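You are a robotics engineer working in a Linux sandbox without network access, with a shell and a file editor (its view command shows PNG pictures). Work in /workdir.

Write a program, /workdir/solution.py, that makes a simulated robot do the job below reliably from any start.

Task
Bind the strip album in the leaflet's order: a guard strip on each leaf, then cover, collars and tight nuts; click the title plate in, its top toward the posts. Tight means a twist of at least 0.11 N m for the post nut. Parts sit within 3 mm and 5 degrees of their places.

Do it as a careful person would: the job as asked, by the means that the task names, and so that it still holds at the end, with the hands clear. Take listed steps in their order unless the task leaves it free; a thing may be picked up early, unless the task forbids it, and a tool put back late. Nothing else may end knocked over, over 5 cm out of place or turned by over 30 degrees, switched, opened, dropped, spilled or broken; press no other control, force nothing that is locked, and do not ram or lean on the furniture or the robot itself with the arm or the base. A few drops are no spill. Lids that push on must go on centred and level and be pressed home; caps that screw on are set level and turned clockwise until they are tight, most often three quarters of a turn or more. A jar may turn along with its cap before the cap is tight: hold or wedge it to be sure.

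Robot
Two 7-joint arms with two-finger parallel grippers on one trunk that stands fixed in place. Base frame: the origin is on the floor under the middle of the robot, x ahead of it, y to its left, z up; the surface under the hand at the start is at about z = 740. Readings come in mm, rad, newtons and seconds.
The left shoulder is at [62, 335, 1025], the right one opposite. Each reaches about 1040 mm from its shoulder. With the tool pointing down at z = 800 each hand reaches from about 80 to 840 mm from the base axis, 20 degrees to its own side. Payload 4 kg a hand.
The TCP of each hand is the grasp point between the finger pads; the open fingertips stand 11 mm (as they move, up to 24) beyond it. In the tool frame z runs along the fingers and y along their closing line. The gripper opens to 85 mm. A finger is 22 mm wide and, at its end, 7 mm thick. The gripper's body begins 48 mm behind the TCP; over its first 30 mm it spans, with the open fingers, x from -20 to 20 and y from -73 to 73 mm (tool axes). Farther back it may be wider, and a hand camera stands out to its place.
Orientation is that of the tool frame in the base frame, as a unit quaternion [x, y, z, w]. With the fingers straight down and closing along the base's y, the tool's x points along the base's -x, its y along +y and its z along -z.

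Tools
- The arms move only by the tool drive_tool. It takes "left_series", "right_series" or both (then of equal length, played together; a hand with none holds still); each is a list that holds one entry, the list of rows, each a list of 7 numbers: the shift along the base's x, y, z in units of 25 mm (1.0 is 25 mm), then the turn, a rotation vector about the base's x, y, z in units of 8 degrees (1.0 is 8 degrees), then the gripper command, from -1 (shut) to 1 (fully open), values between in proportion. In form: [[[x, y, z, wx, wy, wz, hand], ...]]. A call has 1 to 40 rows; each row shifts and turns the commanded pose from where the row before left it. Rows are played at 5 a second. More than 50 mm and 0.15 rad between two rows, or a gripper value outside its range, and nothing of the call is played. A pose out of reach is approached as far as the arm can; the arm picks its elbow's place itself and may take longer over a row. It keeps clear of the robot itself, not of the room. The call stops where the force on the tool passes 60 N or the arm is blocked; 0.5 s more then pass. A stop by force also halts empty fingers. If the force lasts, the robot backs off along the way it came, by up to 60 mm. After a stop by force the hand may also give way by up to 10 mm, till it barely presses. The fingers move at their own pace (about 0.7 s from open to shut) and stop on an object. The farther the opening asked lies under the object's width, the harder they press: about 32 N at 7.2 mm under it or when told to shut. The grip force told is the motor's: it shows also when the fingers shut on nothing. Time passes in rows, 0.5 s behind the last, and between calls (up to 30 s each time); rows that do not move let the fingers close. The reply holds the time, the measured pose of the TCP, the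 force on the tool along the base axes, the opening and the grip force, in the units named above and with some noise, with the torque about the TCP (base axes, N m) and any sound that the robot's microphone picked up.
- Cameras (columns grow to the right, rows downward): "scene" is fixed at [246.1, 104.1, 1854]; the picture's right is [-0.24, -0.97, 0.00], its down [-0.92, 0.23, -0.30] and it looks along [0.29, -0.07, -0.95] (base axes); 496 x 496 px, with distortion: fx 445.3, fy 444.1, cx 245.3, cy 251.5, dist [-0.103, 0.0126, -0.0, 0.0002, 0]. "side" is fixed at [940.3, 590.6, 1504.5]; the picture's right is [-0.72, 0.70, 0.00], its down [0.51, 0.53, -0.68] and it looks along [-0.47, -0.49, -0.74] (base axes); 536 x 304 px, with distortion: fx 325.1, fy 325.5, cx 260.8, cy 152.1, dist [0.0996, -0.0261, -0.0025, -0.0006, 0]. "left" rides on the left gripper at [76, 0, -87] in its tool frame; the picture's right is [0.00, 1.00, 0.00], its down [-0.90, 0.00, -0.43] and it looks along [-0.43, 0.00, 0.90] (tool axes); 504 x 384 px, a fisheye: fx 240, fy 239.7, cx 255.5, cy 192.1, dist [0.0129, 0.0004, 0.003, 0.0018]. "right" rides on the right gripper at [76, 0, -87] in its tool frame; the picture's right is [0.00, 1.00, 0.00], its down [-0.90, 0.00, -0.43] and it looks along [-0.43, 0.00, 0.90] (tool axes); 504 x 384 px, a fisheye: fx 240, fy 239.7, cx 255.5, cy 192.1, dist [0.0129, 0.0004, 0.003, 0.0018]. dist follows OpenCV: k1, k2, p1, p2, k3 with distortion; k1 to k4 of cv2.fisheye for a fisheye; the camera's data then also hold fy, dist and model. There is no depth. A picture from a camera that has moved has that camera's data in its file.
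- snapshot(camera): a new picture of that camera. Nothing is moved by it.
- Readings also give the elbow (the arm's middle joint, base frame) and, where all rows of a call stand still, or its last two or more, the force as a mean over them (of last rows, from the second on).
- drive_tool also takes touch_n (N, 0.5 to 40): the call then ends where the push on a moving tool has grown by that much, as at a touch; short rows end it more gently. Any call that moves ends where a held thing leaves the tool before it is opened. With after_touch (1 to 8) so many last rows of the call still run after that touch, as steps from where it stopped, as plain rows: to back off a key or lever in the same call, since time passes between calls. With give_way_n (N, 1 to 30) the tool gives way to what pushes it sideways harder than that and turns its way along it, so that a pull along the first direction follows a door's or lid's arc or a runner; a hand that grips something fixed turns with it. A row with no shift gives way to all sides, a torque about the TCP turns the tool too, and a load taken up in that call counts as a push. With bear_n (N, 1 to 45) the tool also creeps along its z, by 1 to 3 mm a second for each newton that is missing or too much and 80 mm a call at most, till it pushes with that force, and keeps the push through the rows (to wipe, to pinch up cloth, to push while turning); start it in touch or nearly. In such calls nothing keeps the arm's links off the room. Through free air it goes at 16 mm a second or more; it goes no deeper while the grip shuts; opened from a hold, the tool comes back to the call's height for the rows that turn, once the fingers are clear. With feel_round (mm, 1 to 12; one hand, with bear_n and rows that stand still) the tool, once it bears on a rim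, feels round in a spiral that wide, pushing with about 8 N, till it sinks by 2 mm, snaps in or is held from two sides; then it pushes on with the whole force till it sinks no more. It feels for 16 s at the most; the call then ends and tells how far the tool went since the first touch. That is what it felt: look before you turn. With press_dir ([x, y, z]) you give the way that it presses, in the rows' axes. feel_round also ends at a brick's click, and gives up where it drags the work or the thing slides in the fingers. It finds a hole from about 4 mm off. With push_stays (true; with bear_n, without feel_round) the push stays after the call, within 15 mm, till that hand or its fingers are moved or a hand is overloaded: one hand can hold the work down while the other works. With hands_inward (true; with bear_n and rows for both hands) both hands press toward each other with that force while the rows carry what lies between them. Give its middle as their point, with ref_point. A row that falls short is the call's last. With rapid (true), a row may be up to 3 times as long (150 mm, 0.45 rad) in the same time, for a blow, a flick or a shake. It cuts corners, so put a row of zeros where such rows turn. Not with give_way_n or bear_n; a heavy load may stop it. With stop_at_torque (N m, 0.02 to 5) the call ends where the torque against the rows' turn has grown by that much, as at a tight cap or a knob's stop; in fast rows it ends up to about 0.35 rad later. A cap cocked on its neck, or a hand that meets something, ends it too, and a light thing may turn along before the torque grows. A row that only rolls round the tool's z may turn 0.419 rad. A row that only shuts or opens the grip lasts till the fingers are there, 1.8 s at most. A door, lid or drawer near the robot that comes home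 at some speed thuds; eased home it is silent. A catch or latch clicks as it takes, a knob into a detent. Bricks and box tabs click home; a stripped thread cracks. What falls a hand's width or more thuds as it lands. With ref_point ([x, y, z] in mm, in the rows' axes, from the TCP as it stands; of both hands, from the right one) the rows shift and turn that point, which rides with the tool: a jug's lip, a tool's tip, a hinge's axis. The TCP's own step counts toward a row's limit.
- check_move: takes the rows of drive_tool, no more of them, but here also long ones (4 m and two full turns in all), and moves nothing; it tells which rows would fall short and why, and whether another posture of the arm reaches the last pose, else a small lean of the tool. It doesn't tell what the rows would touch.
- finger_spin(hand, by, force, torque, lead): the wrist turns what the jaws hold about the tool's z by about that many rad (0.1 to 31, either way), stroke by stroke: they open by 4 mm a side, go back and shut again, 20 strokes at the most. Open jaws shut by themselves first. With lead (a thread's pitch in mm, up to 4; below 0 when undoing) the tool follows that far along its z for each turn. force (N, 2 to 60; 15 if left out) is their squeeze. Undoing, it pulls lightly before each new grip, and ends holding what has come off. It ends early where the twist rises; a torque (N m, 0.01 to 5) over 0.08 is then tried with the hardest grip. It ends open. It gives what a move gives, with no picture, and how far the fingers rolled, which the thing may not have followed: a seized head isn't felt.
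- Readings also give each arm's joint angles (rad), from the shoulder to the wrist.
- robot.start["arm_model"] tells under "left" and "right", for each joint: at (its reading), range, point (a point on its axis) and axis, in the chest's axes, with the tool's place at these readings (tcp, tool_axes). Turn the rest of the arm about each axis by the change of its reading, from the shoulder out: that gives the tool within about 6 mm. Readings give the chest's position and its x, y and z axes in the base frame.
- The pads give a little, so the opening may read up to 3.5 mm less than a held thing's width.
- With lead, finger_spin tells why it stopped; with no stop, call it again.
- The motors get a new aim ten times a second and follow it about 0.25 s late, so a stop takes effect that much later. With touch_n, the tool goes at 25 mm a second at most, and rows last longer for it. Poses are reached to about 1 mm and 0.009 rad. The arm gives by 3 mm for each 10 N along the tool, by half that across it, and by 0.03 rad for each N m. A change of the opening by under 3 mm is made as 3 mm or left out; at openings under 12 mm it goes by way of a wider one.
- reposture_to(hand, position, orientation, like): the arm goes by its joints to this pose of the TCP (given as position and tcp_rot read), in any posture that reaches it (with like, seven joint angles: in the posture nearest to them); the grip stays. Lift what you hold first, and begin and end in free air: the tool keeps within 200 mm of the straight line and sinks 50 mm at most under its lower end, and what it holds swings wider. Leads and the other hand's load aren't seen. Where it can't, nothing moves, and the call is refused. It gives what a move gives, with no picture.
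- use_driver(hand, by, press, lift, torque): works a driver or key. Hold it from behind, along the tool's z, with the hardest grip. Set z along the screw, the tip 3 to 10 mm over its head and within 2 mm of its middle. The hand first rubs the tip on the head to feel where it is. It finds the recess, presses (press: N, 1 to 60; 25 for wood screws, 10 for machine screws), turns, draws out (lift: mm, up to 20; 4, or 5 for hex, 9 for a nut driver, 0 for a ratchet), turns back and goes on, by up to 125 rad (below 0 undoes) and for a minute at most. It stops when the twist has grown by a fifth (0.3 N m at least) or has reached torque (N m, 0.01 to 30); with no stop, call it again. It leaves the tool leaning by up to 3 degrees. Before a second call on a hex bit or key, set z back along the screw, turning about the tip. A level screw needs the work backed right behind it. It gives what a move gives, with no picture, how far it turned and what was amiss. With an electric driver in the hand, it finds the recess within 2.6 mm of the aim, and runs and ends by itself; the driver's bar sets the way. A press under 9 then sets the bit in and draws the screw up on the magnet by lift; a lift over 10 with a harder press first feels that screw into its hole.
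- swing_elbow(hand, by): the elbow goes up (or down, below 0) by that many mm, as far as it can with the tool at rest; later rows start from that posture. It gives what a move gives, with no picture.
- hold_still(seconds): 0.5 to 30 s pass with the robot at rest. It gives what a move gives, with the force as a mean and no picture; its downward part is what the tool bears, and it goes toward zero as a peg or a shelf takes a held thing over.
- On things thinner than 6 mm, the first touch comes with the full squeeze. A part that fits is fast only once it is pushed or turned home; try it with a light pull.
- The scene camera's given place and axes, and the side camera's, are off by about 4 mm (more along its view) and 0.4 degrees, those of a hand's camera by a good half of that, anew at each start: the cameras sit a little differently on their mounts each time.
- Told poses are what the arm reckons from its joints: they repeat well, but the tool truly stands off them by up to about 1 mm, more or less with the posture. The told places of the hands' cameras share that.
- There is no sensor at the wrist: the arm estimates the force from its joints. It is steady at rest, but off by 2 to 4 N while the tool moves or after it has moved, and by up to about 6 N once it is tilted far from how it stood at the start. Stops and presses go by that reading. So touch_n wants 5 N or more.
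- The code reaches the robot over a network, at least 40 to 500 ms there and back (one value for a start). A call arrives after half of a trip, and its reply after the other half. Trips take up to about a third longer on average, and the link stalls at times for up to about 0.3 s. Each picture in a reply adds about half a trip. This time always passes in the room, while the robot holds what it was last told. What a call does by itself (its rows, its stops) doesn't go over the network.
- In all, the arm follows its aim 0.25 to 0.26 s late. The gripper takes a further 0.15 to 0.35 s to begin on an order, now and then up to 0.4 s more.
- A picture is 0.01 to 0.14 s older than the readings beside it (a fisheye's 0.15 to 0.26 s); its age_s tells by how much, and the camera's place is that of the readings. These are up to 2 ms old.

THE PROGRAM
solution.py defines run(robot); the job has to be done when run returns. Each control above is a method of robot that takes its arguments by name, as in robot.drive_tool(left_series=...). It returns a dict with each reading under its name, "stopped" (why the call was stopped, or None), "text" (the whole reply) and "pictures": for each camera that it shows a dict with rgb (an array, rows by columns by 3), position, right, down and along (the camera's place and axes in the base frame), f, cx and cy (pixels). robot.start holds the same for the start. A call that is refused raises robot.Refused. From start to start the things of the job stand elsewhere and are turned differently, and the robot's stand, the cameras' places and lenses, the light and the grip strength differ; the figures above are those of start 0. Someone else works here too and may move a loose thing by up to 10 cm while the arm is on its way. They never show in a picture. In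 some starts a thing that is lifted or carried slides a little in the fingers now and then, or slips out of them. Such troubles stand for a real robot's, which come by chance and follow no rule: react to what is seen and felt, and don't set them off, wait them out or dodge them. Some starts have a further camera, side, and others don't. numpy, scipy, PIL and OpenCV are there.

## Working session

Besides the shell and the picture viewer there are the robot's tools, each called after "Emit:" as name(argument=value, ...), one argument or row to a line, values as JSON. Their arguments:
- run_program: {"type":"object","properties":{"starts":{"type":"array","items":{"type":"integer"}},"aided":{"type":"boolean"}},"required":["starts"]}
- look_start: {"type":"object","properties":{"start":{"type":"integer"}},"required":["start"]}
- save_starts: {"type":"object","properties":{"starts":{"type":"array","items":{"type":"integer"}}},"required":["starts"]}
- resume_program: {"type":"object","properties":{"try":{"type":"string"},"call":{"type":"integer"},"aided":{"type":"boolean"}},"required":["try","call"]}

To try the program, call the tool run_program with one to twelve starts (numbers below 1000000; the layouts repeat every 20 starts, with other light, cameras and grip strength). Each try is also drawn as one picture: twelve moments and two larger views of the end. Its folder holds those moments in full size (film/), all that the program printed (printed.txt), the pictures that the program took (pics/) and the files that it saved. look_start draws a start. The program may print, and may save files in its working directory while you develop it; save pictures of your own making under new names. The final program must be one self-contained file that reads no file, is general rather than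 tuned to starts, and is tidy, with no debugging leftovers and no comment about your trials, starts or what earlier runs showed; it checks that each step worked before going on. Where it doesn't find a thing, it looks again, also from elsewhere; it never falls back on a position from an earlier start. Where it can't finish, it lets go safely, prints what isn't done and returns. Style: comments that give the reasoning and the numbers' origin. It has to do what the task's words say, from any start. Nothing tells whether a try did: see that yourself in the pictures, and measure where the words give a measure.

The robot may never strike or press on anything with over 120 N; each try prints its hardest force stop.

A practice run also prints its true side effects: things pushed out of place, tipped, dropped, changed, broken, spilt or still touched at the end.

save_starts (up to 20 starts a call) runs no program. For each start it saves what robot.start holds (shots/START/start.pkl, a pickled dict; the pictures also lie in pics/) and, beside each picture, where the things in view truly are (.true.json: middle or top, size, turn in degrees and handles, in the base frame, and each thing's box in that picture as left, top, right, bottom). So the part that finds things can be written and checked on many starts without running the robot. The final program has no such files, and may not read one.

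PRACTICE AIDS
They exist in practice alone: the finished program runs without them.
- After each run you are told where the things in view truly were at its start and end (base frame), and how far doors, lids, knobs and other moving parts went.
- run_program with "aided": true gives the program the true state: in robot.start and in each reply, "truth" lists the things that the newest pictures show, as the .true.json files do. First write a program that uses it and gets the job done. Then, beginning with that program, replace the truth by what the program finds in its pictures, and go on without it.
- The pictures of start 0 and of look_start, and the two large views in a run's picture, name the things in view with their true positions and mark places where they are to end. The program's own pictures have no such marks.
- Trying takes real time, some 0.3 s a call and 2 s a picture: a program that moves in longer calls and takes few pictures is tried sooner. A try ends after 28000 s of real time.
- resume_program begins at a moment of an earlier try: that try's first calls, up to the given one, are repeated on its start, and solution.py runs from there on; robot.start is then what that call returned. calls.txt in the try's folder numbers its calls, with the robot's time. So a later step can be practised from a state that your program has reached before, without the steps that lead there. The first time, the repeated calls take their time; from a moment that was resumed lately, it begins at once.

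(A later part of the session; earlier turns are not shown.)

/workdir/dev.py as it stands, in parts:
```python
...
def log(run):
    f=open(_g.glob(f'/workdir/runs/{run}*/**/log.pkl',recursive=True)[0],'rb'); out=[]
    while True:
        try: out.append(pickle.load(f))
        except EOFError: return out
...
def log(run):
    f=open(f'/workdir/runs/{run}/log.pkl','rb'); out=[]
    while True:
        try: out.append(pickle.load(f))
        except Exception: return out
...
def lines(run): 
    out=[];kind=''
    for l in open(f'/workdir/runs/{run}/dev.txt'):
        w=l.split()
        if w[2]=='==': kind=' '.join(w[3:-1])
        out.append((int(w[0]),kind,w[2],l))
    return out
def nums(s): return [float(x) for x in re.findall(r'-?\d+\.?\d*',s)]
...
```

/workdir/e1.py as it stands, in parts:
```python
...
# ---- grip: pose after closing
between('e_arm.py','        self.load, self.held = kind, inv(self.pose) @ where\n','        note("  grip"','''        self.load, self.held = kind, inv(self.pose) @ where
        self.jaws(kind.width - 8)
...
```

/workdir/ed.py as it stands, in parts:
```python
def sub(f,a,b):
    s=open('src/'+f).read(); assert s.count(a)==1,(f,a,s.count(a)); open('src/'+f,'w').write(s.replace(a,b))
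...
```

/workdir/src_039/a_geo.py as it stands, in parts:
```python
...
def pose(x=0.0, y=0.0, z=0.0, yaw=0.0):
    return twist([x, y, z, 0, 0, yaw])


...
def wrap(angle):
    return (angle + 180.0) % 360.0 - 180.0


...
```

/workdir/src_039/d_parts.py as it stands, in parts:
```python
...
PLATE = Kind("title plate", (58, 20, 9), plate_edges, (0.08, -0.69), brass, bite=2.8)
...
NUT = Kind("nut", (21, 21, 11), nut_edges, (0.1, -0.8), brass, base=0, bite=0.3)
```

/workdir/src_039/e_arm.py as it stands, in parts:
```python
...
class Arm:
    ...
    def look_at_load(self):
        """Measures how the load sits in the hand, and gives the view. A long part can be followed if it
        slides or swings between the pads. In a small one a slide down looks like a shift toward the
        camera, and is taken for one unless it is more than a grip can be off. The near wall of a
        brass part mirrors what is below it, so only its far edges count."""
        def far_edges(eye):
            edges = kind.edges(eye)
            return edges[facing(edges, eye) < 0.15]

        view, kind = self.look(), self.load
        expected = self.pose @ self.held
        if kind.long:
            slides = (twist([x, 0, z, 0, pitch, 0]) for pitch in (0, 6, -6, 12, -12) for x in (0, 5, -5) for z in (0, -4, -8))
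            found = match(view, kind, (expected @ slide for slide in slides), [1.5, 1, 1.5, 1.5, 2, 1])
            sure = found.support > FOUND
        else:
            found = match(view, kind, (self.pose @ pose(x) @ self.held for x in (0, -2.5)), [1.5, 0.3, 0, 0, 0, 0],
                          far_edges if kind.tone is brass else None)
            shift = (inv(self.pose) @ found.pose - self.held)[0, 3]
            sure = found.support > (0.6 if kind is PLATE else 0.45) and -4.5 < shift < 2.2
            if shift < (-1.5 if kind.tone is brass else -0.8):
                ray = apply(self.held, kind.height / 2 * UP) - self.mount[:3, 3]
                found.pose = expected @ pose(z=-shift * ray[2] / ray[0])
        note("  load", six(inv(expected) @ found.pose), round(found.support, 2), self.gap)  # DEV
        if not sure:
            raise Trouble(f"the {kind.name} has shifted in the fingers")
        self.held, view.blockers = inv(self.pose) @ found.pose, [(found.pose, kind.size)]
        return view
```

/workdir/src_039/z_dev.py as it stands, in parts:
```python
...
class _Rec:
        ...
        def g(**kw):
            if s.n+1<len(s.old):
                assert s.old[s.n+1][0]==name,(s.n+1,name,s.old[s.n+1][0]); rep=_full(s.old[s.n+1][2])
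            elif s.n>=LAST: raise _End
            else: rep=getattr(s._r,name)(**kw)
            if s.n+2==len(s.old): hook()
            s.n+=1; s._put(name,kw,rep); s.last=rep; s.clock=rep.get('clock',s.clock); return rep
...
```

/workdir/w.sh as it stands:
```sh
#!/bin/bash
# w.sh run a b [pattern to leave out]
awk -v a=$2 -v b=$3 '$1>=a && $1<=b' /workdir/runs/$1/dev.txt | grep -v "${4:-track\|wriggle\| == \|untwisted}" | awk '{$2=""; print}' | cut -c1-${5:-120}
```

View /workdir/v/a.png

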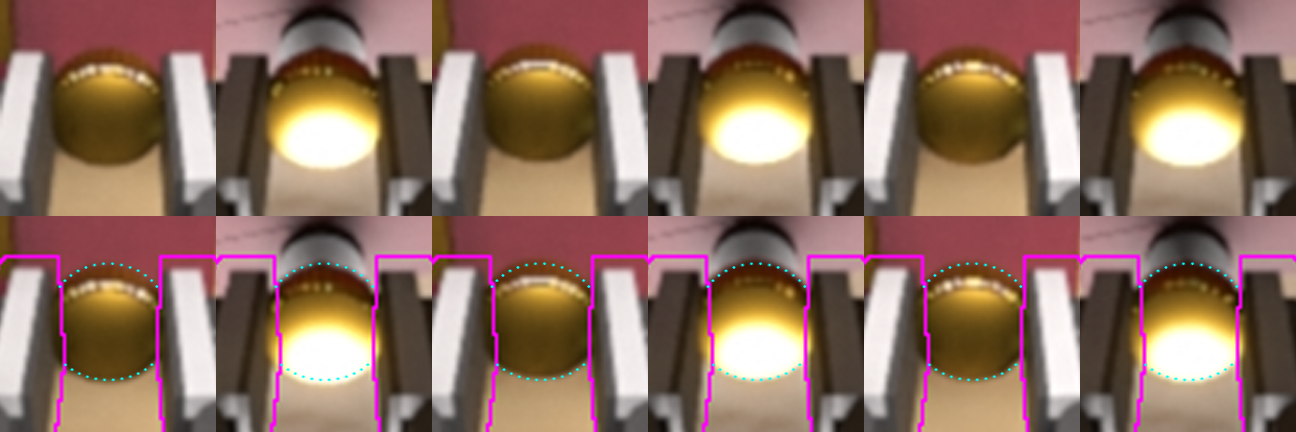

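```bash
cd /workdir && cat > t_b.py <<'E'
from dev import *
import glob,os
for name in ('nut','collar','title plate'):
    out=[]
    for r in sorted(glob.glob('runs/03[4-9]_start*')):
        run=os.path.basename(r)
        if not os.path.exists(r+'/dev.txt'): continue
        cur=None
        for i,kind,w,l in lines(run):
            if kind!=name: continue
            if w=='grip': cur=[]; out.append((run,i,cur))
            if w=='load' and cur is not None: x=nums(l.split('[')[1]); cur.append(x[0] if abs(x[2])<0.3 else 'z%.1f'%x[2])
    print(name,' | '.join(' '.join(map(str,c)) for _,_,c in out if c))
E
python t_b.py
```

```text
nut -0.0 0.0 | -0.2 0.5 | -0.6 1.7 | 0.8 -0.0 | -0.2 0.0 | 0.3 0.2 | -0.6 0.2 | 0.4 0.3 | 0.4 -0.1 | 0.2 1.1 | 0.1 1.1 | 0.0 0.0 | -0.5 -0.2 | -0.2 0.1 | 0.2 0.5 | -0.4 0.0 | 0.1 1.2 | -0.0 -0.7 | -0.0 -0.0 | -0.3 -0.0 | 0.0 0.1 | -0.2 -0.2 | 1.1 -1.1 | 0.3 0.4 | 3.2 | 0.1 0.7 | 0.5 0.6 | -0.5 0.4 | -0.2 | 0.1 -0.4 | -0.9 1.1 | -0.5 | 0.2 0.0 | -0.5 -0.1 | -1.1 -0.2 | -0.6 0.2 | -0.1 1.4 | -0.4 | -0.6 | 0.0 1.7 | -0.1 -0.2 | -0.4 | -0.3 0.7 | 0.1 0.1 | 0.0 0.9 | -0.5 0.2 | -0.5 -0.2 | 0.4 0.0 | 0.2 0.0 | -0.1 2.5 | -0.5 2.4 | -0.4 0.8 | 0.3 z-2.4 | -0.2 -0.1 | -0.2 0.3 | -0.3 0.7 | -0.3 0.6 | -0.7 1.6 | -0.3 -0.1 | 0.7 -0.0 | 1.3 0.2 | 0.2 1.0 | -0.3 0.3 | -0.6 0.4 | -0.0 -0.0 | 0.2 0.2 | 0.2 0.1 | 0.6 -0.9
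collar 0.3 0.0 -0.0 | 0.2 -0.0 -0.1 | 0.4 -0.0 -0.0 | 0.2 -0.0 -0.1 | 0.2 0.1 -0.0 | -0.3 0.0 -0.1 | -0.0 0.0 -0.2 | -0.1 0.1 -0.1 | 0.3 0.0 -0.0 | -0.1 -0.0 -0.1 | -0.3 -0.0 -0.1 | -0.7 0.1 -0.1 | -0.1 -0.0 -0.0 | -0.4 -0.0 -0.0 | -0.3 0.2 -0.2 | -0.6 -0.2 0.1 | 0.2 -0.1 -0.0 | -0.0 -0.0 -0.2 | -0.1 0.0 -0.0 | -0.2 -0.0 0.0 | -0.4 -0.0 0.1 | -0.5 0.1 0.0 | 0.0 -0.0 -0.1 | 0.1 0.1 -0.1 | -0.0 -0.1 0.0 | -0.6 -0.1 0.1 | -0.4 0.0 0.0 | -0.0 -0.0 -0.1 | -0.8 -0.1 0.1 | 0.2 -0.2 0.0 | -0.3 | 0.0 0.0 -0.0 | -0.1 0.0 -0.0 | 0.0 -0.0 -0.1 | 0.2 -0.0 0.1 | -0.1 -0.0 -0.0 | 0.0 0.0 -0.1 | 0.2 -0.0 -0.0 | -0.2 0.1 -0.0 | -0.4 -0.0 0.1 | -0.4 0.0 -0.1 | 0.0 | -0.2 0.0 -0.0 | 0.3 -0.0 0.1 | -0.1 0.1 -0.1 | -0.1 0.1 -0.2 | 0.2 -0.1 0.1 | 0.1 0.0 -0.1 | -0.8 0.0 0.1 | 0.3 -0.1 0.1 | -0.2 0.1 0.0 | -0.4 0.0 -0.0 | -0.4 0.0 -0.1 | -0.1 0.1 -0.1 | 0.1 -0.0 -0.0 | -0.1 0.0 -0.1 | -0.2 0.0 -0.1 | -0.3 0.0 0.0 | 0.0 -0.0 -0.1 | 0.3 0.0 -0.1 | -0.3 0.0 0.0 | -0.2 -0.0 0.1 | 0.1 0.0 -0.1 | 0.3 0.0 -0.1 | -0.0 -0.0 -0.2 | 0.1 -0.0 -0.2
title plate z-2.9 0.9 | -0.0 -0.2 | -0.5 -0.0 | -0.6 -0.2 | -0.1 -0.7 | -1.1 -0.4 | -0.7 -0.1 | 0.7 -1.0 | -0.7 0.2 | -0.8 0.0 | -1.0 -0.5 | -0.5 0.2 | 0.7 0.2 | 0.4 -0.8 | 0.9 -0.1 | -0.5 -0.3 | 1.5 0.1 | 0.2 0.8 | 1.2 -0.1 | z-3.6 | -0.4 -0.2 | -0.5 -0.3 | -0.2 -1.2 | 0.7 | z-3.3 0.5 | -0.3 -0.4 | z-2.5 0.3 | -0.9 0.1 | -0.2 -0.1 | -0.2 1.4 | z-3.3 -0.7 | 0.8 -0.0 | -0.7 -0.1 | -0.9 0.5 | -1.1 0.3 | 0.8 -0.0 | -1.1 0.1 | -0.7 0.5 | 0.7 0.7 | 0.2 0.8
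```

```bash
cd /workdir && cat > t_c.py <<'E'
from dev import *
import glob,os
rows=[]
for r in sorted(glob.glob('runs/03[569]_start*')):
    run=os.path.basename(r); yaw=None; g=[]; q=[]
    for i,kind,w,l in lines(run):
        if w=='measure' and ' cover ' in l and float(l.split()[-2])>0.68:
            y=nums(l.split('[')[1])[3]
            if g: rows.append((np.mean(g).round(1),run[4:],i,round(wrap(y-yaw)),q[-3:])); g=[]; q=[]
            yaw=y
        if w=='quarter':
            t=l.split(']')[-1].split(); g.append(float(t[1])); q.append((float(l.split()[4]),float(t[0])))
for r in sorted(rows): print(*r)
E
python t_c.py | sed 's/start//; s/[(),]//g' | paste - -
```

```text
25.8 203 492 -1 [0.2 0.24 0.7 0.46 4.4 0.37]	25.8 203 570 -1 [0.2 0.03 1.8 0.09 4.9 0.14]
27.8 201 463 -2 [0.4 -0.08 1.1 0.21 3.5 0.2]	27.8 201 536 0 [0.2 0.13 2.1 0.3 4.3 0.38]
28.6 66 614 0 [0.6 0.16 0.9 0.3 4.8 0.31]	28.7 66 715 0 [0.2 0.06 1.9 0.11 4.5 0.27]
29.5 204 552 -2 [0.4 -0.17 1.4 0.13 4.7 -0.05]	29.8 204 478 0 [0.1 -0.09 1.1 0.22 4.6 0.19]
29.8 214 484 -14 [0.6 0.07 2.0 0.1 3.8 -0.06]	29.8 214 559 -1 [0.4 0.04 1.4 0.2 3.3 0.25]
29.9 210 481 -2 [0.4 -0.15 1.5 0.04 3.2 0.29]	29.9 210 552 -2 [0.4 -0.17 0.8 0.14 3.6 0.1]
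30.7 221 548 0 [0.3 0.0 1.6 0.2 4.8 0.12]	30.8 72 588 0 [0.2 0.04 1.8 0.19 3.1 0.16]
30.8 73 610 -1 [0.5 -0.08 1.5 0.2 4.5 0.07]	30.9 221 476 -2 [0.4 -0.06 1.5 0.0 3.4 0.09]
31.7 71 602 -7 [0.6 0.04 1.5 0.2 3.4 0.27]	31.8 67 614 -1 [0.1 0.12 0.4 0.26 3.9 0.23]
31.8 67 696 -2 [0.3 -0.01 1.4 0.22 4.6 0.05]	31.8 71 706 -13 [0.2 0.11 2.2 0.09 4.3 0.23]
32.7 206 536 0 [0.2 -0.11 1.3 0.09 4.1 0.2]	32.7 219 547 -1 [0.3 0.35 1.8 0.37 4.7 0.43]
32.8 206 466 -1 [0.3 -0.08 0.9 0.03 4.5 0.06]	32.9 219 473 -2 [0.0 0.21 1.5 0.25 3.2 0.28]
33.7 205 481 -12 [0.3 0.18 1.8 0.4 3.9 0.34]	33.7 205 554 -6 [0.2 -0.03 2.0 0.13 4.2 0.24]
34.7 207 467 -1 [0.3 0.22 2.1 0.26 5.1 0.35]	34.8 207 542 -2 [0.3 0.04 1.1 0.18 4.4 0.21]
34.8 74 714 -1 [0.2 0.08 1.0 0.25 3.8 0.24]	34.9 74 618 -2 [0.4 -0.04 0.7 0.19 3.8 0.27]
35.5 213 537 -4 [0.2 0.1 1.3 0.27 3.6 0.35]	35.7 209 464 -2 [0.2 0.21 0.8 0.19 4.8 0.27]
35.7 213 466 0 [0.2 0.08 2.2 0.18 4.4 0.18]	35.8 209 541 -2 [0.2 0.17 2.1 0.22 4.2 0.16]
36.7 202 477 -1 [0.3 0.05 0.7 0.24 4.0 0.19]	36.8 202 548 -12 [0.3 0.09 1.4 0.16 2.9 0.2]
37.5 78 691 0 [0.2 -0.03 1.0 0.11 4.1 0.15]	37.6 215 624 -1 [0.4 0.18 0.8 0.21 4.0 0.37]
37.7 215 551 -1 [0.3 0.08 1.1 0.15 4.1 0.24]	37.9 78 845 -11 [0.3 -0.05 1.8 0.22 3.7 0.1]
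38.6 208 480 -18 [0.3 -0.15 1.7 0.12 2.7 0.18]	38.7 220 551 -17 [0.3 0.12 1.4 0.08 3.0 0.42]
38.8 200 509 -19 [1.6 0.06 2.4 0.28 4.3 0.23]	38.8 208 554 0 [0.3 0.08 2.1 0.01 3.3 0.27]
38.8 220 477 -2 [0.3 0.16 2.2 0.19 4.6 0.39]	38.9 200 583 -1 [0.1 0.1 2.5 0.24 3.4 0.24]
39.4 212 609 -1 [2.3 0.14]	39.6 216 470 -1 [0.3 0.15 2.3 0.24 3.7 0.1]
39.7 212 598 -1 [0.5 0.01 0.2 0.22 0.1 -0.02]	39.7 231 527 -16 [0.3 0.16 2.0 0.28 3.1 0.21]
39.8 212 524 -15 [0.3 0.01 1.5 0.23 3.1 0.32]	39.8 212 620 -7 [3.5 0.25]
39.8 216 544 -1 [0.4 -0.01 2.4 -0.07 4.1 -0.11]	39.8 77 593 -1 [0.5 -0.06 2.1 0.33 3.8 0.34]
40.6 218 585 -39 [0.2 0.0 1.4 0.37 1.4 0.44]	40.9 218 488 -12 [0.4 0.05 2.1 0.31 3.6 0.44]
42.7 217 599 -27 [0.2 -0.02 0.7 0.27 2.0 0.25]	42.7 76 561 -6 [0.5 0.05 1.0 0.41 3.2 0.48]
42.8 222 465 -2 [0.2 -0.04 0.8 0.21 3.5 0.22]	42.8 222 535 -1 [0.2 0.04 1.3 0.35 3.3 0.22]
42.9 217 518 -2 [0.4 0.08 1.9 0.07 3.9 0.29]	43.6 211 464 -13 [0.2 -0.05 0.6 0.13 2.9 0.13]
43.9 211 577 4 [2.5 0.14 2.3 0.22 2.8 0.12]	
```

```bash
cd /workdir && cat > t_d.py <<'E'
from dev import *
import glob,os,collections
for run in ['035_start203','035_start204','039_start219','039_start215','039_start218','039_start217']:
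    L=log(run); d=collections.defaultdict(list)
    for n,k,r in L:
        if n!='drive_tool': continue
        key=[x for x in k if x.endswith('series')][0]; h=key[:-7]; o=(k[key][0][-1][6]+1)*42.5
        if 17<r[h+'_finger_gap']<21.5 and o<20: d[round(o,1)].append((r[h+'_gripper_force'],r[h+'_finger_gap']))
    print(run,{o:np.median(v,0).round(1).tolist() for o,v in sorted(d.items())})
E
python t_d.py
```

```text
035_start203 {0.0: [25.8, 20.5], 10.0: [22.8, 18.0], 12.0: [26.1, 20.2], 13.0: [22.8, 20.5], 17.5: [7.3, 20.5]}
035_start204 {0.0: [29.8, 20.3], 10.0: [19.5, 17.8], 12.0: [29.8, 20.0], 13.0: [29.4, 20.3], 17.5: [8.6, 20.3]}
039_start219 {0.0: [32.8, 20.4], 10.0: [22.1, 17.6], 12.0: [33.0, 20.0], 13.0: [31.9, 20.8], 17.5: [12.0, 20.4]}
039_start215 {0.0: [37.8, 20.5], 10.0: [26.6, 17.6], 12.0: [38.0, 20.2], 13.0: [29.9, 20.9], 17.5: [10.6, 20.5]}
039_start218 {0.0: [40.8, 20.4], 10.0: [26.7, 18.0], 12.0: [40.8, 20.0], 13.0: [40.4, 20.8], 17.5: [14.8, 20.4]}
039_start217 {0.0: [42.8, 20.4], 10.0: [30.0, 17.8], 12.0: [34.0, 20.0], 13.0: [33.2, 20.4], 17.5: [12.1, 20.4]}
```

```bash
cd /workdir && cat > t_d.py <<'E'
from dev import *
import glob,os,collections
for run in ['039_start219','039_start215','039_start218','039_start217','039_start222','039_start212']:
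    L=log(run); d=collections.defaultdict(list); last=None
    for n,k,r in L:
        if n!='drive_tool': continue
        key=[x for x in k if x.endswith('series')][0]; h=key[:-7]; o=round((k[key][0][-1][6]+1)*42.5,1)
        if 19<r[h+'_finger_gap']<21.5 and o in (13,17.5):
            if last!=o: d[h[0],o].append([])
            d[h[0],o][-1].append(round(r[h+'_gripper_force']))
        last=o
    print(run,dict(d))
E
python t_d.py | tr -d ','
```

```text
039_start219 {('r' 13.0): [[32 32 32 32 32 32 32 32]] ('r' 17.5): [[13 12] [12 12] [12 12] [12 12] [12 11]] ('l' 13.0): [[33 32 32 32 32 32 32 32]] ('l' 17.5): [[12 12] [12 12] [13 12] [12 12] [13 12]]}
039_start215 {('r' 13.0): [[34 33 33 34 33] [30 30 30 30 30] [30 30 30 30 29 29 30 30 30]] ('r' 17.5): [[11 10] [11 10] [11 10] [11 10] [11 10]] ('l' 13.0): [[29 30 30 30 30 30 29 30]] ('l' 17.5): [[11 10] [11 10] [11 10] [11 10] [11 11]]}
039_start218 {('r' 13.0): [[40 41 40 40 41 40 40 41]] ('r' 17.5): [[15 15] [15 14] [15 14] [15 15] [15 15]] ('l' 13.0): [[41 41 41] [40 40 40 40 41 41 40 40 40]] ('l' 17.5): [[12 12] [16 15] [14 14] [15 14] [15 15]]}
039_start217 {('r' 13.0): [[33 34 34 33 34 34 33 33] [32 33 33 34 33 34 33 33 34]] ('r' 17.5): [[13 13] [12 12] [12 13] [12 12] [13 12] [11 10] [12 12] [12 12] [12 12] [13 12]]}
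039_start222 {('l' 13.0): [[42 43 42 42 43 43 42 42] [42 42 42 42 42 42 42 42]] ('l' 17.5): [[12 14] [13 12] [12 11] [12 12] [12 12] [12 11] [13 12] [12 12] [13 12] [13 12]]}
039_start212 {('l' 13.0): [[31 31 32 32 32 31 31 31]] ('l' 17.5): [[11 11] [12 12] [12 11] [12 11] [11 11]] ('r' 13.0): [[31 31 31 31 31 31 31 31]] ('r' 17.5): [[11 11] [11 10] [11 10] [11 11] [12 10]]}
```

```bash
cd /workdir && python - <<'E'
from ed import *
sub('e_arm.py','''            sure = found.support > (0.6 if kind is PLATE else 0.45) and -4.5 < shift < 2.2
''','''            sure = found.support > (0.6 if kind is PLATE else 0.45) and -4.5 < shift < (4 if kind is NUT else 2.2)
''')
sub('e_arm.py','''                found.pose = expected @ pose(z=-shift * ray[2] / ray[0])
''','''                found.pose = expected @ pose(z=-shift * ray[2] / ray[0])
            elif kind is NUT:
                # Glare blooms over the dome's edge by up to 3 mm, so the grip tells a nut's place better.
                found.pose = expected
''')
E
./w.sh 039_start231 345 392 " == \|untwisted" 150; cat ends.py; python ends.py 039
```

```text
346  measure title plate [383.5 -345.4 740.0 y76.2 t0.0] 0.93 58
346  agree [384.5 -340.1 750.0 y76.2 t0.0] 0.9
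348  title -0.21
348  plan right [384.5 -340.1 777.1 y76.2 t0.0] [0.0 -0.0 27.1 0.0 0.0 180.0] 1.2 30.0
350  feel right [0.0 0.4 -0.5 -0.0 0.2 0.1] False
351  grip right title plate 20.0 [-0.3 -0.0 -26.7 0.0 0.0 180.0]
353  load [0.7 0.3 0.0 0.0 -0.0 0.0] 0.91 20.0
353  measure cover [401.1 19.6 783.7 y91.8 t0.0] 0.87 164
353  track [-0.7 0.0 -0.4 0.0 0.0 -0.0] posts [-0.3 0.2 0.0 0.0 0.0 0.1] 0.72 18
355  load [0.7 0.3 0.0 0.0 0.0 0.0] 0.92 20.0
355  measure cover [401.2 20.5 784.0 y91.9 t0.0] 0.66 128
357  feel right [-0.0 0.7 15.1 0.0 -0.0 0.1] True
358  wriggle [-0.3 0.0 4.4 -0.0 -0.3 -0.0]
360  feel right [-0.1 0.4 14.9 -0.0 -0.2 0.1] True
361  wriggle [-0.5 -0.1 4.5 -0.0 -0.2 0.0]
363  feel right [-0.3 0.2 15.1 -0.0 -0.2 0.1] True
364  wriggle [-0.1 0.4 4.0 0.1 -0.1 -0.0]
366  feel right [0.4 0.1 15.1 0.1 -0.1 0.1] True
366  TROUBLE the title plate stays on the rim of its recess
366  set down title plate [512.4 -55.2 766.7 y-88.1 t0.0]
368  feel right [-0.5 0.0 2.1 0.0 0.2 -0.2] True
369  plan right [511.7 -52.9 769.2 y-88.2 t0.0] [0.1 -0.0 27.1 0.3 -0.0 180.0] -0.3 30.0
371  measure title plate [511.9 -56.1 740.0 y92.0 t0.0] 0.98 58
371  plan right [511.9 -56.1 767.1 y-88.0 t0.0] [0.0 -0.0 27.1 0.0 0.0 180.0] -0.3 30.0
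373  measure title plate [512.1 -56.3 739.9 y92.2 t0.0] 0.9 58
373  agree [512.1 -56.2 740.0 y92.2 t0.0] 0.3
375  title 0.04
377  title 0.27
377  plan right [512.1 -56.2 767.1 y-87.8 t0.0] [0.0 0.0 27.1 0.0 0.0 180.0] -0.3 30.0
379  feel right [-0.2 -0.1 -0.3 -0.1 -0.1 0.1] False
380  grip right title plate 20.0 [0.2 -0.0 -27.1 0.0 0.0 180.0]
382  load [0.2 0.2 0.0 -0.0 -0.0 0.0] 0.91 20.0
382  measure cover [401.3 20.0 783.6 y91.9 t0.0] 0.9 162
382  track [0.4 -0.1 -0.4 0.0 0.0 0.0] posts [0.1 0.2 0.0 0.0 0.0 0.1] 0.5 18
384  load [0.8 0.2 -0.0 0.0 -0.0 0.0] 0.78 20.0
384  measure cover [401.4 21.4 783.8 y91.9 t0.0] 0.65 127
386  feel right [-0.4 -0.0 10.5 0.0 -0.0 0.1] True
390  measure cover [401.0 20.7 784.1 y91.8 t0.0] 0.74 197
390  track [0.7 0.3 0.1 0.0 0.0 -0.1] posts [-0.4 -0.2 -0.0 0.0 0.0 0.2] 0.93 69
390  rise title plate [-0.1 -0.2 2.8 0.0 0.0 -0.1] 0.86
392  title 0.26
import sys,glob
from dev import *
ims=[]
for d in sorted(glob.glob(f'runs/{sys.argv[1]}_start*')):
    fs=sorted(glob.glob(d+'/pics/*.png'),key=lambda f:int(f.split('/')[-1].split('_')[0]))
    im=cv2.imread(fs[-1])[...,::-1]; im=cv2.resize(im,(504,384))[60:280,70:440].copy()
    cv2.putText(im,d.split('start')[1],(4,14),0,0.5,(0,0,255),1); ims.append(im)
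while len(ims)%4: ims.append(ims[0]*0)
save(np.vstack([np.hstack(ims[i:i+4]) for i in range(0,len(ims),4)]),'s')
```

View /workdir/v/s.png

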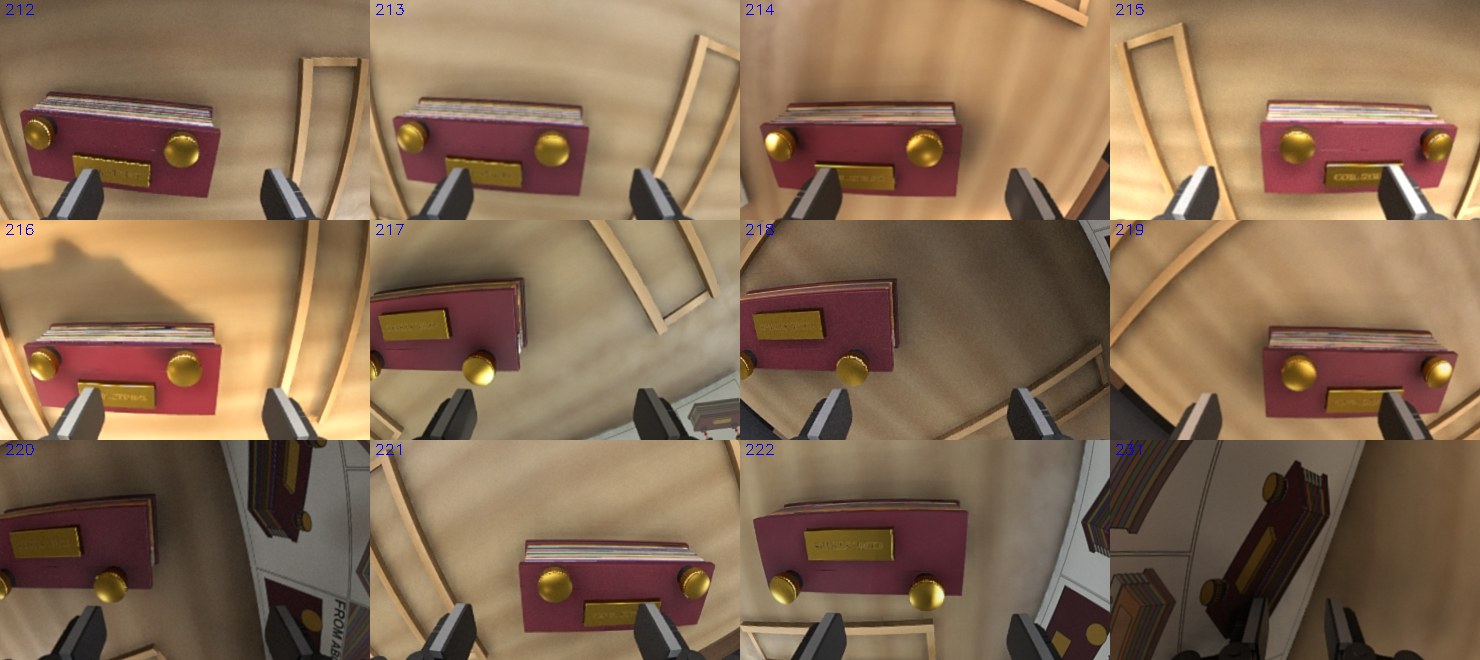

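```bash
cd /workdir && cat > t_b.py <<'E'
from dev import *
import glob,os
out=[]
for r in sorted(glob.glob('runs/03[0-9]_start*')):
    run=os.path.basename(r)
    if not os.path.exists(r+'/dev.txt'): continue
    cur=None
    for i,kind,w,l in lines(run):
        if kind!='title plate': continue
        if w=='grip': cur=dict(run=run,x=0,z=0,f=[],n=0,rise=[],tr=0); out.append(cur)
        if cur is None: continue
        if w=='load': x=nums(l.split('[')[1]); cur['x']+=x[0]; cur['z']+=x[2]; cur['n']+=1
        if w=='track' and not cur['f']: cur['tr']+=1
        if w=='feel' and cur['n']==2 and not cur['rise']: cur['f'].append(nums(l.split('[')[1])[2])
        if w=='rise': cur['rise'].append(nums(l.split('[')[1])[2])
        if w=='TROUBLE': cur=None
for c in sorted(out,key=lambda c:abs(c['x'])):
    if c['f']: print(c['run'],round(c['x'],1),c['z'],c['tr'],c['f'],c['rise'])
E
python t_b.py | paste - -
```

```text
031_start55 0.1 -2.5 2 [10.5] [0.8]	031_start52 -0.1 0.0 2 [9.9] [1.0]
039_start222 -0.2 0.0 2 [10.6] [0.8]	031_start48 -0.2 0.0 2 [10.1] [0.2]
031_start42 -0.2 0.0 2 [10.2] [1.1]	031_start48 0.2 0.0 2 [15.3, 15.3, 15.1, 15.3] []
035_start201 -0.2 0.0 2 [10.5] [0.6]	031_start51 0.3 -5.4 2 [10.0] [-2.4]
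035_start211 -0.3 0.0 2 [10.3] [0.8]	036_start78 0.3 -2.5 2 [9.8] [0.5]
031_start56 -0.3 0.0 2 [10.2] [1.3]	035_start207 -0.3 0.0 2 [10.0] [1.3]
039_start213 -0.3 0.0 2 [10.5] [1.3]	036_start67 -0.4 0.0 2 [10.1] [0.8]
039_start218 -0.4 0.0 2 [9.9] [0.2]	035_start208 -0.5 0.0 2 [10.3] [1.4]
031_start51 0.5 -4.1 2 [9.5] [1.0]	035_start202 -0.5 0.0 2 [10.4] [0.4]
036_start77 0.5 -3.3 2 [9.8] [0.8]	036_start73 -0.6 0.0 2 [10.6] [1.8]
031_start43 -0.7 0.0 2 [10.3] [1.6]	036_start78 -0.7 0.0 2 [13.0, 13.3, 13.3, 13.3] []
039_start215 -0.7 -3.3 2 [9.8] [0.3]	035_start204 -0.8 0.0 2 [10.3] [2.1]
035_start206 -0.8 0.0 2 [10.2] [0.3]	039_start217 -0.8 0.0 2 [10.2] [1.4]
035_start203 -0.8 0.0 2 [10.4] [1.4]	035_start209 -0.8 0.0 2 [10.9] [1.9]
036_start71 0.8 0.0 2 [13.1, 12.9, 12.9, 12.7] []	036_start71 -0.8 0.0 2 [12.9, 12.6, 12.4, 11.3] [0.8]
036_start74 -0.8 0.0 2 [9.5] [-0.9]	039_start212 -0.8 0.0 2 [11.9] [1.1]
039_start216 0.8 0.0 2 [10.4] [1.3]	039_start219 -0.8 0.0 2 [10.2] [1.9]
039_start220 0.8 0.0 2 [10.4] [0.4]	036_start66 0.9 0.0 2 [10.2] [0.7]
035_start200 0.9 -2.9 2 [10.1] [1.5]	036_start72 1.0 0.0 2 [13.2, 13.0, 13.0, 13.0] []
039_start221 -1.0 0.0 2 [10.9] [2.4]	039_start231 1.0 0.0 1 [10.5] [2.8]
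036_start72 1.1 0.0 2 [10.4] [4.4, 3.9, 2.7]	039_start214 1.2 0.0 2 [13.0, 10.1] [1.2]
031_start53 -1.2 0.0 2 [10.2] [1.8]	036_start76 -1.4 0.0 2 [10.7] [-0.5]
039_start231 1.4 0.0 1 [15.1, 14.9, 15.1, 15.1] []	035_start205 -1.5 0.0 2 [10.6] [1.4]
035_start210 -1.5 0.0 2 [10.9] [0.9]	031_start49 -1.6 0.0 2 [10.4] [0.8]
036_start72 1.6 0.0 2 [11.7] [4.1, 4.1]	
```

```bash
cd /workdir && python - <<'E'
from ed import *
sub('e_arm.py','''and -4.5 < shift < (4 if kind is NUT else 2.2)
''','''and abs(shift) < 4.5
''')
sub('e_arm.py','''            elif kind is NUT:
                # Glare blooms over the dome's edge by up to 3 mm, so the grip tells a nut's place better.
''','''            elif shift > 0 and kind.tone is brass:
                # Glare blooms over the far edge by up to 3 mm, so here the grip tells the place better.
''')
E
cat st.py; python st.py 039
```

```text
import glob,re,sys,numpy as np
from collections import defaultdict
np.set_printoptions(suppress=True,linewidth=200,precision=2)
D=defaultdict(list)
for f in sorted(glob.glob(f'runs/{sys.argv[1]}_start*/dev.txt')):
    kind=''
    for l in open(f):
        w=l.split()
        if w[2]=='==': kind=w[-2]
        nums=lambda s:[float(x) for x in re.findall(r'-?\d+\.?\d*',s)]
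        if w[2]=='load':
            v=nums(l.split('load')[1]); D['load '+kind].append(v[:7])
            if max(map(abs,v[:3]))>1.5 or max(map(abs,v[3:6]))>2.2 or v[6]<0.68: print(f[9:-8],kind,l.strip())
        if w[2]=='rise': v=nums(l.split('rise')[1]); D['rise '+kind].append(v[:3]+v[6:7])
        if w[2]=='track': v=nums(l.split('track')[1]); D['track '+kind].append([v[i] for i in (6,7,11,12)]) if len(v)>12 else D['track '+kind].append([v[i] for i in (0,1,5,6)])
        if w[2]=='entered': D['entered '+kind].append(nums(w[3]))
        if w[2]=='feel' and kind=='plate' and 'True' in l: D['feel plate'].append(nums(l.split('feel')[1])[2:3])
for k,v in sorted(D.items()):
    v=np.array(v); print(k,len(v),'mean',v.mean(0),'sd',v.std(0),'min',v.min(0)[-1]) if k!='feel plate' else print(k,np.sort(v.ravel()))
start212 leaf 100 272s   load [0.0 0.3 -6.4 -2.7 0.0 0.2] 0.95 56.0
start212 nut 464 1013s   load [0.1 0.1 -0.0 0.0 0.0 0.0] 0.62 20.9
start214 leaf 168 328s   load [-0.1 -0.0 -4.8 -2.1 -0.2 0.1] 0.89 56.0
start215 plate 366 718s   load [0.0 0.0 -3.3 0.0 0.0 -0.0] 0.96 20.2
start215 nut 461 895s   load [2.5 0.1 0.0 -0.0 -0.0 0.0] 1.0 20.9
start215 nut 476 928s   load [2.4 0.1 0.0 -0.0 0.0 -0.0] 1.0 20.9
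start215 nut 565 1164s   load [0.0 0.0 -2.4 0.0 -0.0 -0.0] 0.83 20.5
start218 nut 429 809s   load [1.6 -0.1 0.0 -0.0 -0.0 -0.0] 1.0 20.8
start219 nut 487 936s   load [0.2 0.0 -0.0 -0.0 0.0 0.0] 0.67 20.8
start231 leaf 173 405s   load [-0.3 0.1 -2.4 -2.3 -0.4 -0.3] 0.83 55.9
start231 cover 331 718s   load [0.3 0.2 -2.8 -0.3 0.1 0.4] 0.83 58.0
entered collar 24 mean [59.91] sd [0.36] min 59.1
entered cover 13 mean [60.22] sd [1.86] min 58.6
entered leaf 76 mean [60.28] sd [1.15] min 58.5
entered strip 72 mean [60.45] sd [0.37] min 59.7
feel plate [ 2.1  9.8  9.9 10.1 10.2 10.2 10.4 10.4 10.5 10.5 10.6 10.9 11.9 13.  14.9 15.1 15.1 15.1 29.1 29.3 29.5 29.6 29.7 29.7 29.8 29.9 29.9 30.1 30.1 30.4]
load collar 72 mean [-0.03 -0.01  0.    0.    0.    0.    0.89] sd [0.17 0.1  0.   0.   0.   0.   0.07] min 0.71
load cover 37 mean [ 0.02  0.03 -0.16  0.13 -0.03 -0.01  0.9 ] sd [0.43 0.17 0.64 0.49 0.21 0.12 0.05] min 0.78
load leaf 223 mean [-0.03  0.04  0.04 -0.39 -0.01 -0.04  0.92] sd [0.31 0.16 0.67 0.54 0.19 0.21 0.04] min 0.79
load nut 50 mean [ 0.21  0.02 -0.05  0.    0.    0.    0.96] sd [0.67 0.08 0.34 0.   0.   0.   0.08] min 0.62
load plate 26 mean [ 0.01  0.02 -0.13  0.    0.    0.    0.92] sd [0.65 0.16 0.63 0.   0.   0.   0.05] min 0.78
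load strip 216 mean [-0.01 -0.01  0.16  0.01 -0.01 -0.04  0.94] sd [0.23 0.12 0.34 0.11 0.22 0.18 0.04] min 0.83
rise collar 24 mean [-0.    0.    0.05  0.86] sd [0.02 0.31 0.64 0.05] min 0.75
rise nut 49 mean [ 0.   -0.03  2.56  0.82] sd [0.05 0.23 2.31 0.12] min 0.4
rise plate 12 mean [-0.01  0.05  1.26  0.89] sd [0.13 0.22 0.77 0.06] min 0.78
track  1 mean [0.   0.   0.   0.93] sd [0. 0. 0. 0.] min 0.93
track collar 48 mean [ 0.14 -0.42  0.07  0.88] sd [0.37 0.44 0.22 0.07] min 0.66
track cover 24 mean [ 0.01 -0.07  0.03  0.86] sd [0.43 0.27 0.25 0.08] min 0.73
track leaf 146 mean [ 0.05 -0.12 -0.03  0.88] sd [0.43 0.3  0.22 0.06] min 0.72
track nut 78 mean [-0.   -0.2   0.06  0.92] sd [0.33 0.45 0.26 0.13] min 0.21
track plate 36 mean [-0.08 -0.03  0.01  0.83] sd [0.41 0.38 0.16 0.13] min 0.33
track strip 144 mean [ 0.13 -0.19 -0.    0.89] sd [0.44 0.35 0.24 0.07] min 0.67
```

```bash
cd /workdir && ./w.sh 039_start212 97 113 " == \|untwisted" 130; echo; ./w.sh 039_start231 166 200 " == \|untwisted" 130; echo;  grep -h "entered 6[2-9]" runs/039*/dev.txt runs/035*/dev.txt
```

```text
97  feel left [0.1 0.1 -0.1 0.2 -0.0 0.2] False
98  grip left blue leaf 55.6 [0.0 -0.0 -12.1 -0.0 -0.0 -180.0]
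100  load [0.0 0.3 -6.4 -2.7 0.0 0.2] 0.95 56.0
100  measure guard strip [680.3 -11.3 750.0 y-71.0 t0.0] 0.93 138
100  track [-1.3 -0.5 0.0 0.0 0.0 -0.2] posts [0.8 0.3 -0.0 0.0 0.0 0.2] 0.9 149
102  load [0.1 0.0 -0.1 -0.4 -0.1 0.0] 0.97 56.0
105  load [-0.0 0.0 -0.0 -0.2 0.0 0.0] 0.94 56.0
105  entered 59.0
106  TROUBLE the blue leaf is not in the fingers
110  measure blue leaf [668.1 -17.2 761.4 y109.2 t5.0] 0.48 286
112  measure blue leaf [662.8 -18.1 746.1 y-70.7 t7.7] 0.55 277

166  astray left [ 0.5 1.4 -0.2 -0.2 -0. -0.2]
168  measure green leaf [613.9 220.0 749.7 y-93.0 t0.4] 0.96 285
168  agree [613.9 220.1 750.0 y-93.0 t0.0] 0.6
168  plan left [619.4 219.8 761.5 y-93.0 t0.0] [0.0 5.5 11.5 0.0 0.0 -0.0] 0.6 77.0
170  feel left [-0.1 -0.6 -0.9 0.2 -0.3 0.3] False
171  grip left green leaf 55.7 [-0.2 0.0 -12.0 0.0 0.0 0.0]
173  load [-0.3 0.1 -2.4 -2.3 -0.4 -0.3] 0.83 55.9
173  measure guard strip [382.4 19.2 762.2 y91.1 t0.0] 0.94 131
173  track [1.2 0.3 0.1 0.0 0.0 0.4] posts [-0.9 -0.3 -0.1 0.0 0.0 -0.2] 0.87 87
174  TROUBLE the green leaf is not in the fingers
178  measure green leaf [401.8 18.8 762.6 y90.7 t2.5] 0.56 286
180  measure green leaf [406.1 18.2 770.3 y91.3 t10.7] 0.63 265
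182  measure green leaf [403.7 19.2 771.3 y-89.6 t2.1] 0.54 256
182  plan left [411.5 19.3 788.9 y90.8 t0.0] [-0.0 -8.7 22.9 0.0 0.0 0.0] 0.5 48.5
184  measure green leaf [394.8 13.0 769.1 y-89.1 t7.9] 0.54 278
184  leaning green leaf [399.2 18.2 790.8 y91.4 t27.5] 0.91 263
184  plan left [403.8 18.3 803.5 y91.4 t19.5] [0.2 1.9 13.4 -8.0 0.9 0.1] 0.5 66.0
186  measure green leaf [400.2 18.0 791.5 y90.9 t27.4] 0.95 286
186  agree [400.2 18.0 791.5 y90.9 t27.4] 0.9
186  plan left [404.6 18.1 804.3 y90.9 t19.4] [-0.0 1.9 13.4 -8.0 -0.1 -0.0] -0.5 66.0
188  feel left [0.1 0.2 -0.2 0.2 0.1 -0.2] False
189  grip left green leaf 55.9 [-0.3 0.0 -13.7 8.1 0.0 -0.1]
189  set down green leaf [436.1 232.4 763.5 y85.6 t8.1]
191  feel left [0.2 -0.5 4.9 -0.3 0.0 0.3] True
192  plan left [446.6 231.5 777.6 y85.8 t0.0] [-0.0 -8.9 22.7 0.3 -0.1 0.0] 0.6 48.5
195  measure green leaf [437.1 233.1 749.7 y85.7 t1.4] 0.93 288
195  plan left [431.6 233.5 761.4 y85.8 t0.0] [0.0 5.5 11.5 0.0 0.0 0.0] -0.4 77.0
197  measure green leaf [437.1 233.1 749.5 y85.8 t0.7] 0.92 285
197  agree [437.1 233.0 749.8 y85.8 t0.0] 0.0
197  plan left [431.6 233.4 761.3 y85.8 t0.0] [0.0 5.5 11.5 0.0 0.0 0.0] -0.4 77.0
199  feel left [0.4 0.0 -0.2 0.2 -0.1 0.1] False
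200  grip left green leaf 55.7 [-0.0 0.0 -11.9 0.0 0.0 0.0]

306 675s   entered 66.5
53 146s   entered 65.9
90 216s   entered 64.9
181 360s   entered 65.3
73 174s   entered 66.1
116 248s   entered 65.5
207 408s   entered 65.9
257 491s   entered 64.7
301 564s   entered 65.4
74 200s   entered 65.4
77 207s   entered 65.3
121 305s   entered 65.3
124 312s   entered 62.7
251 583s   entered 65.9
94 217s   entered 64.6
184 379s   entered 65.2
271 525s   entered 63.9
295 565s   entered 62.1
```

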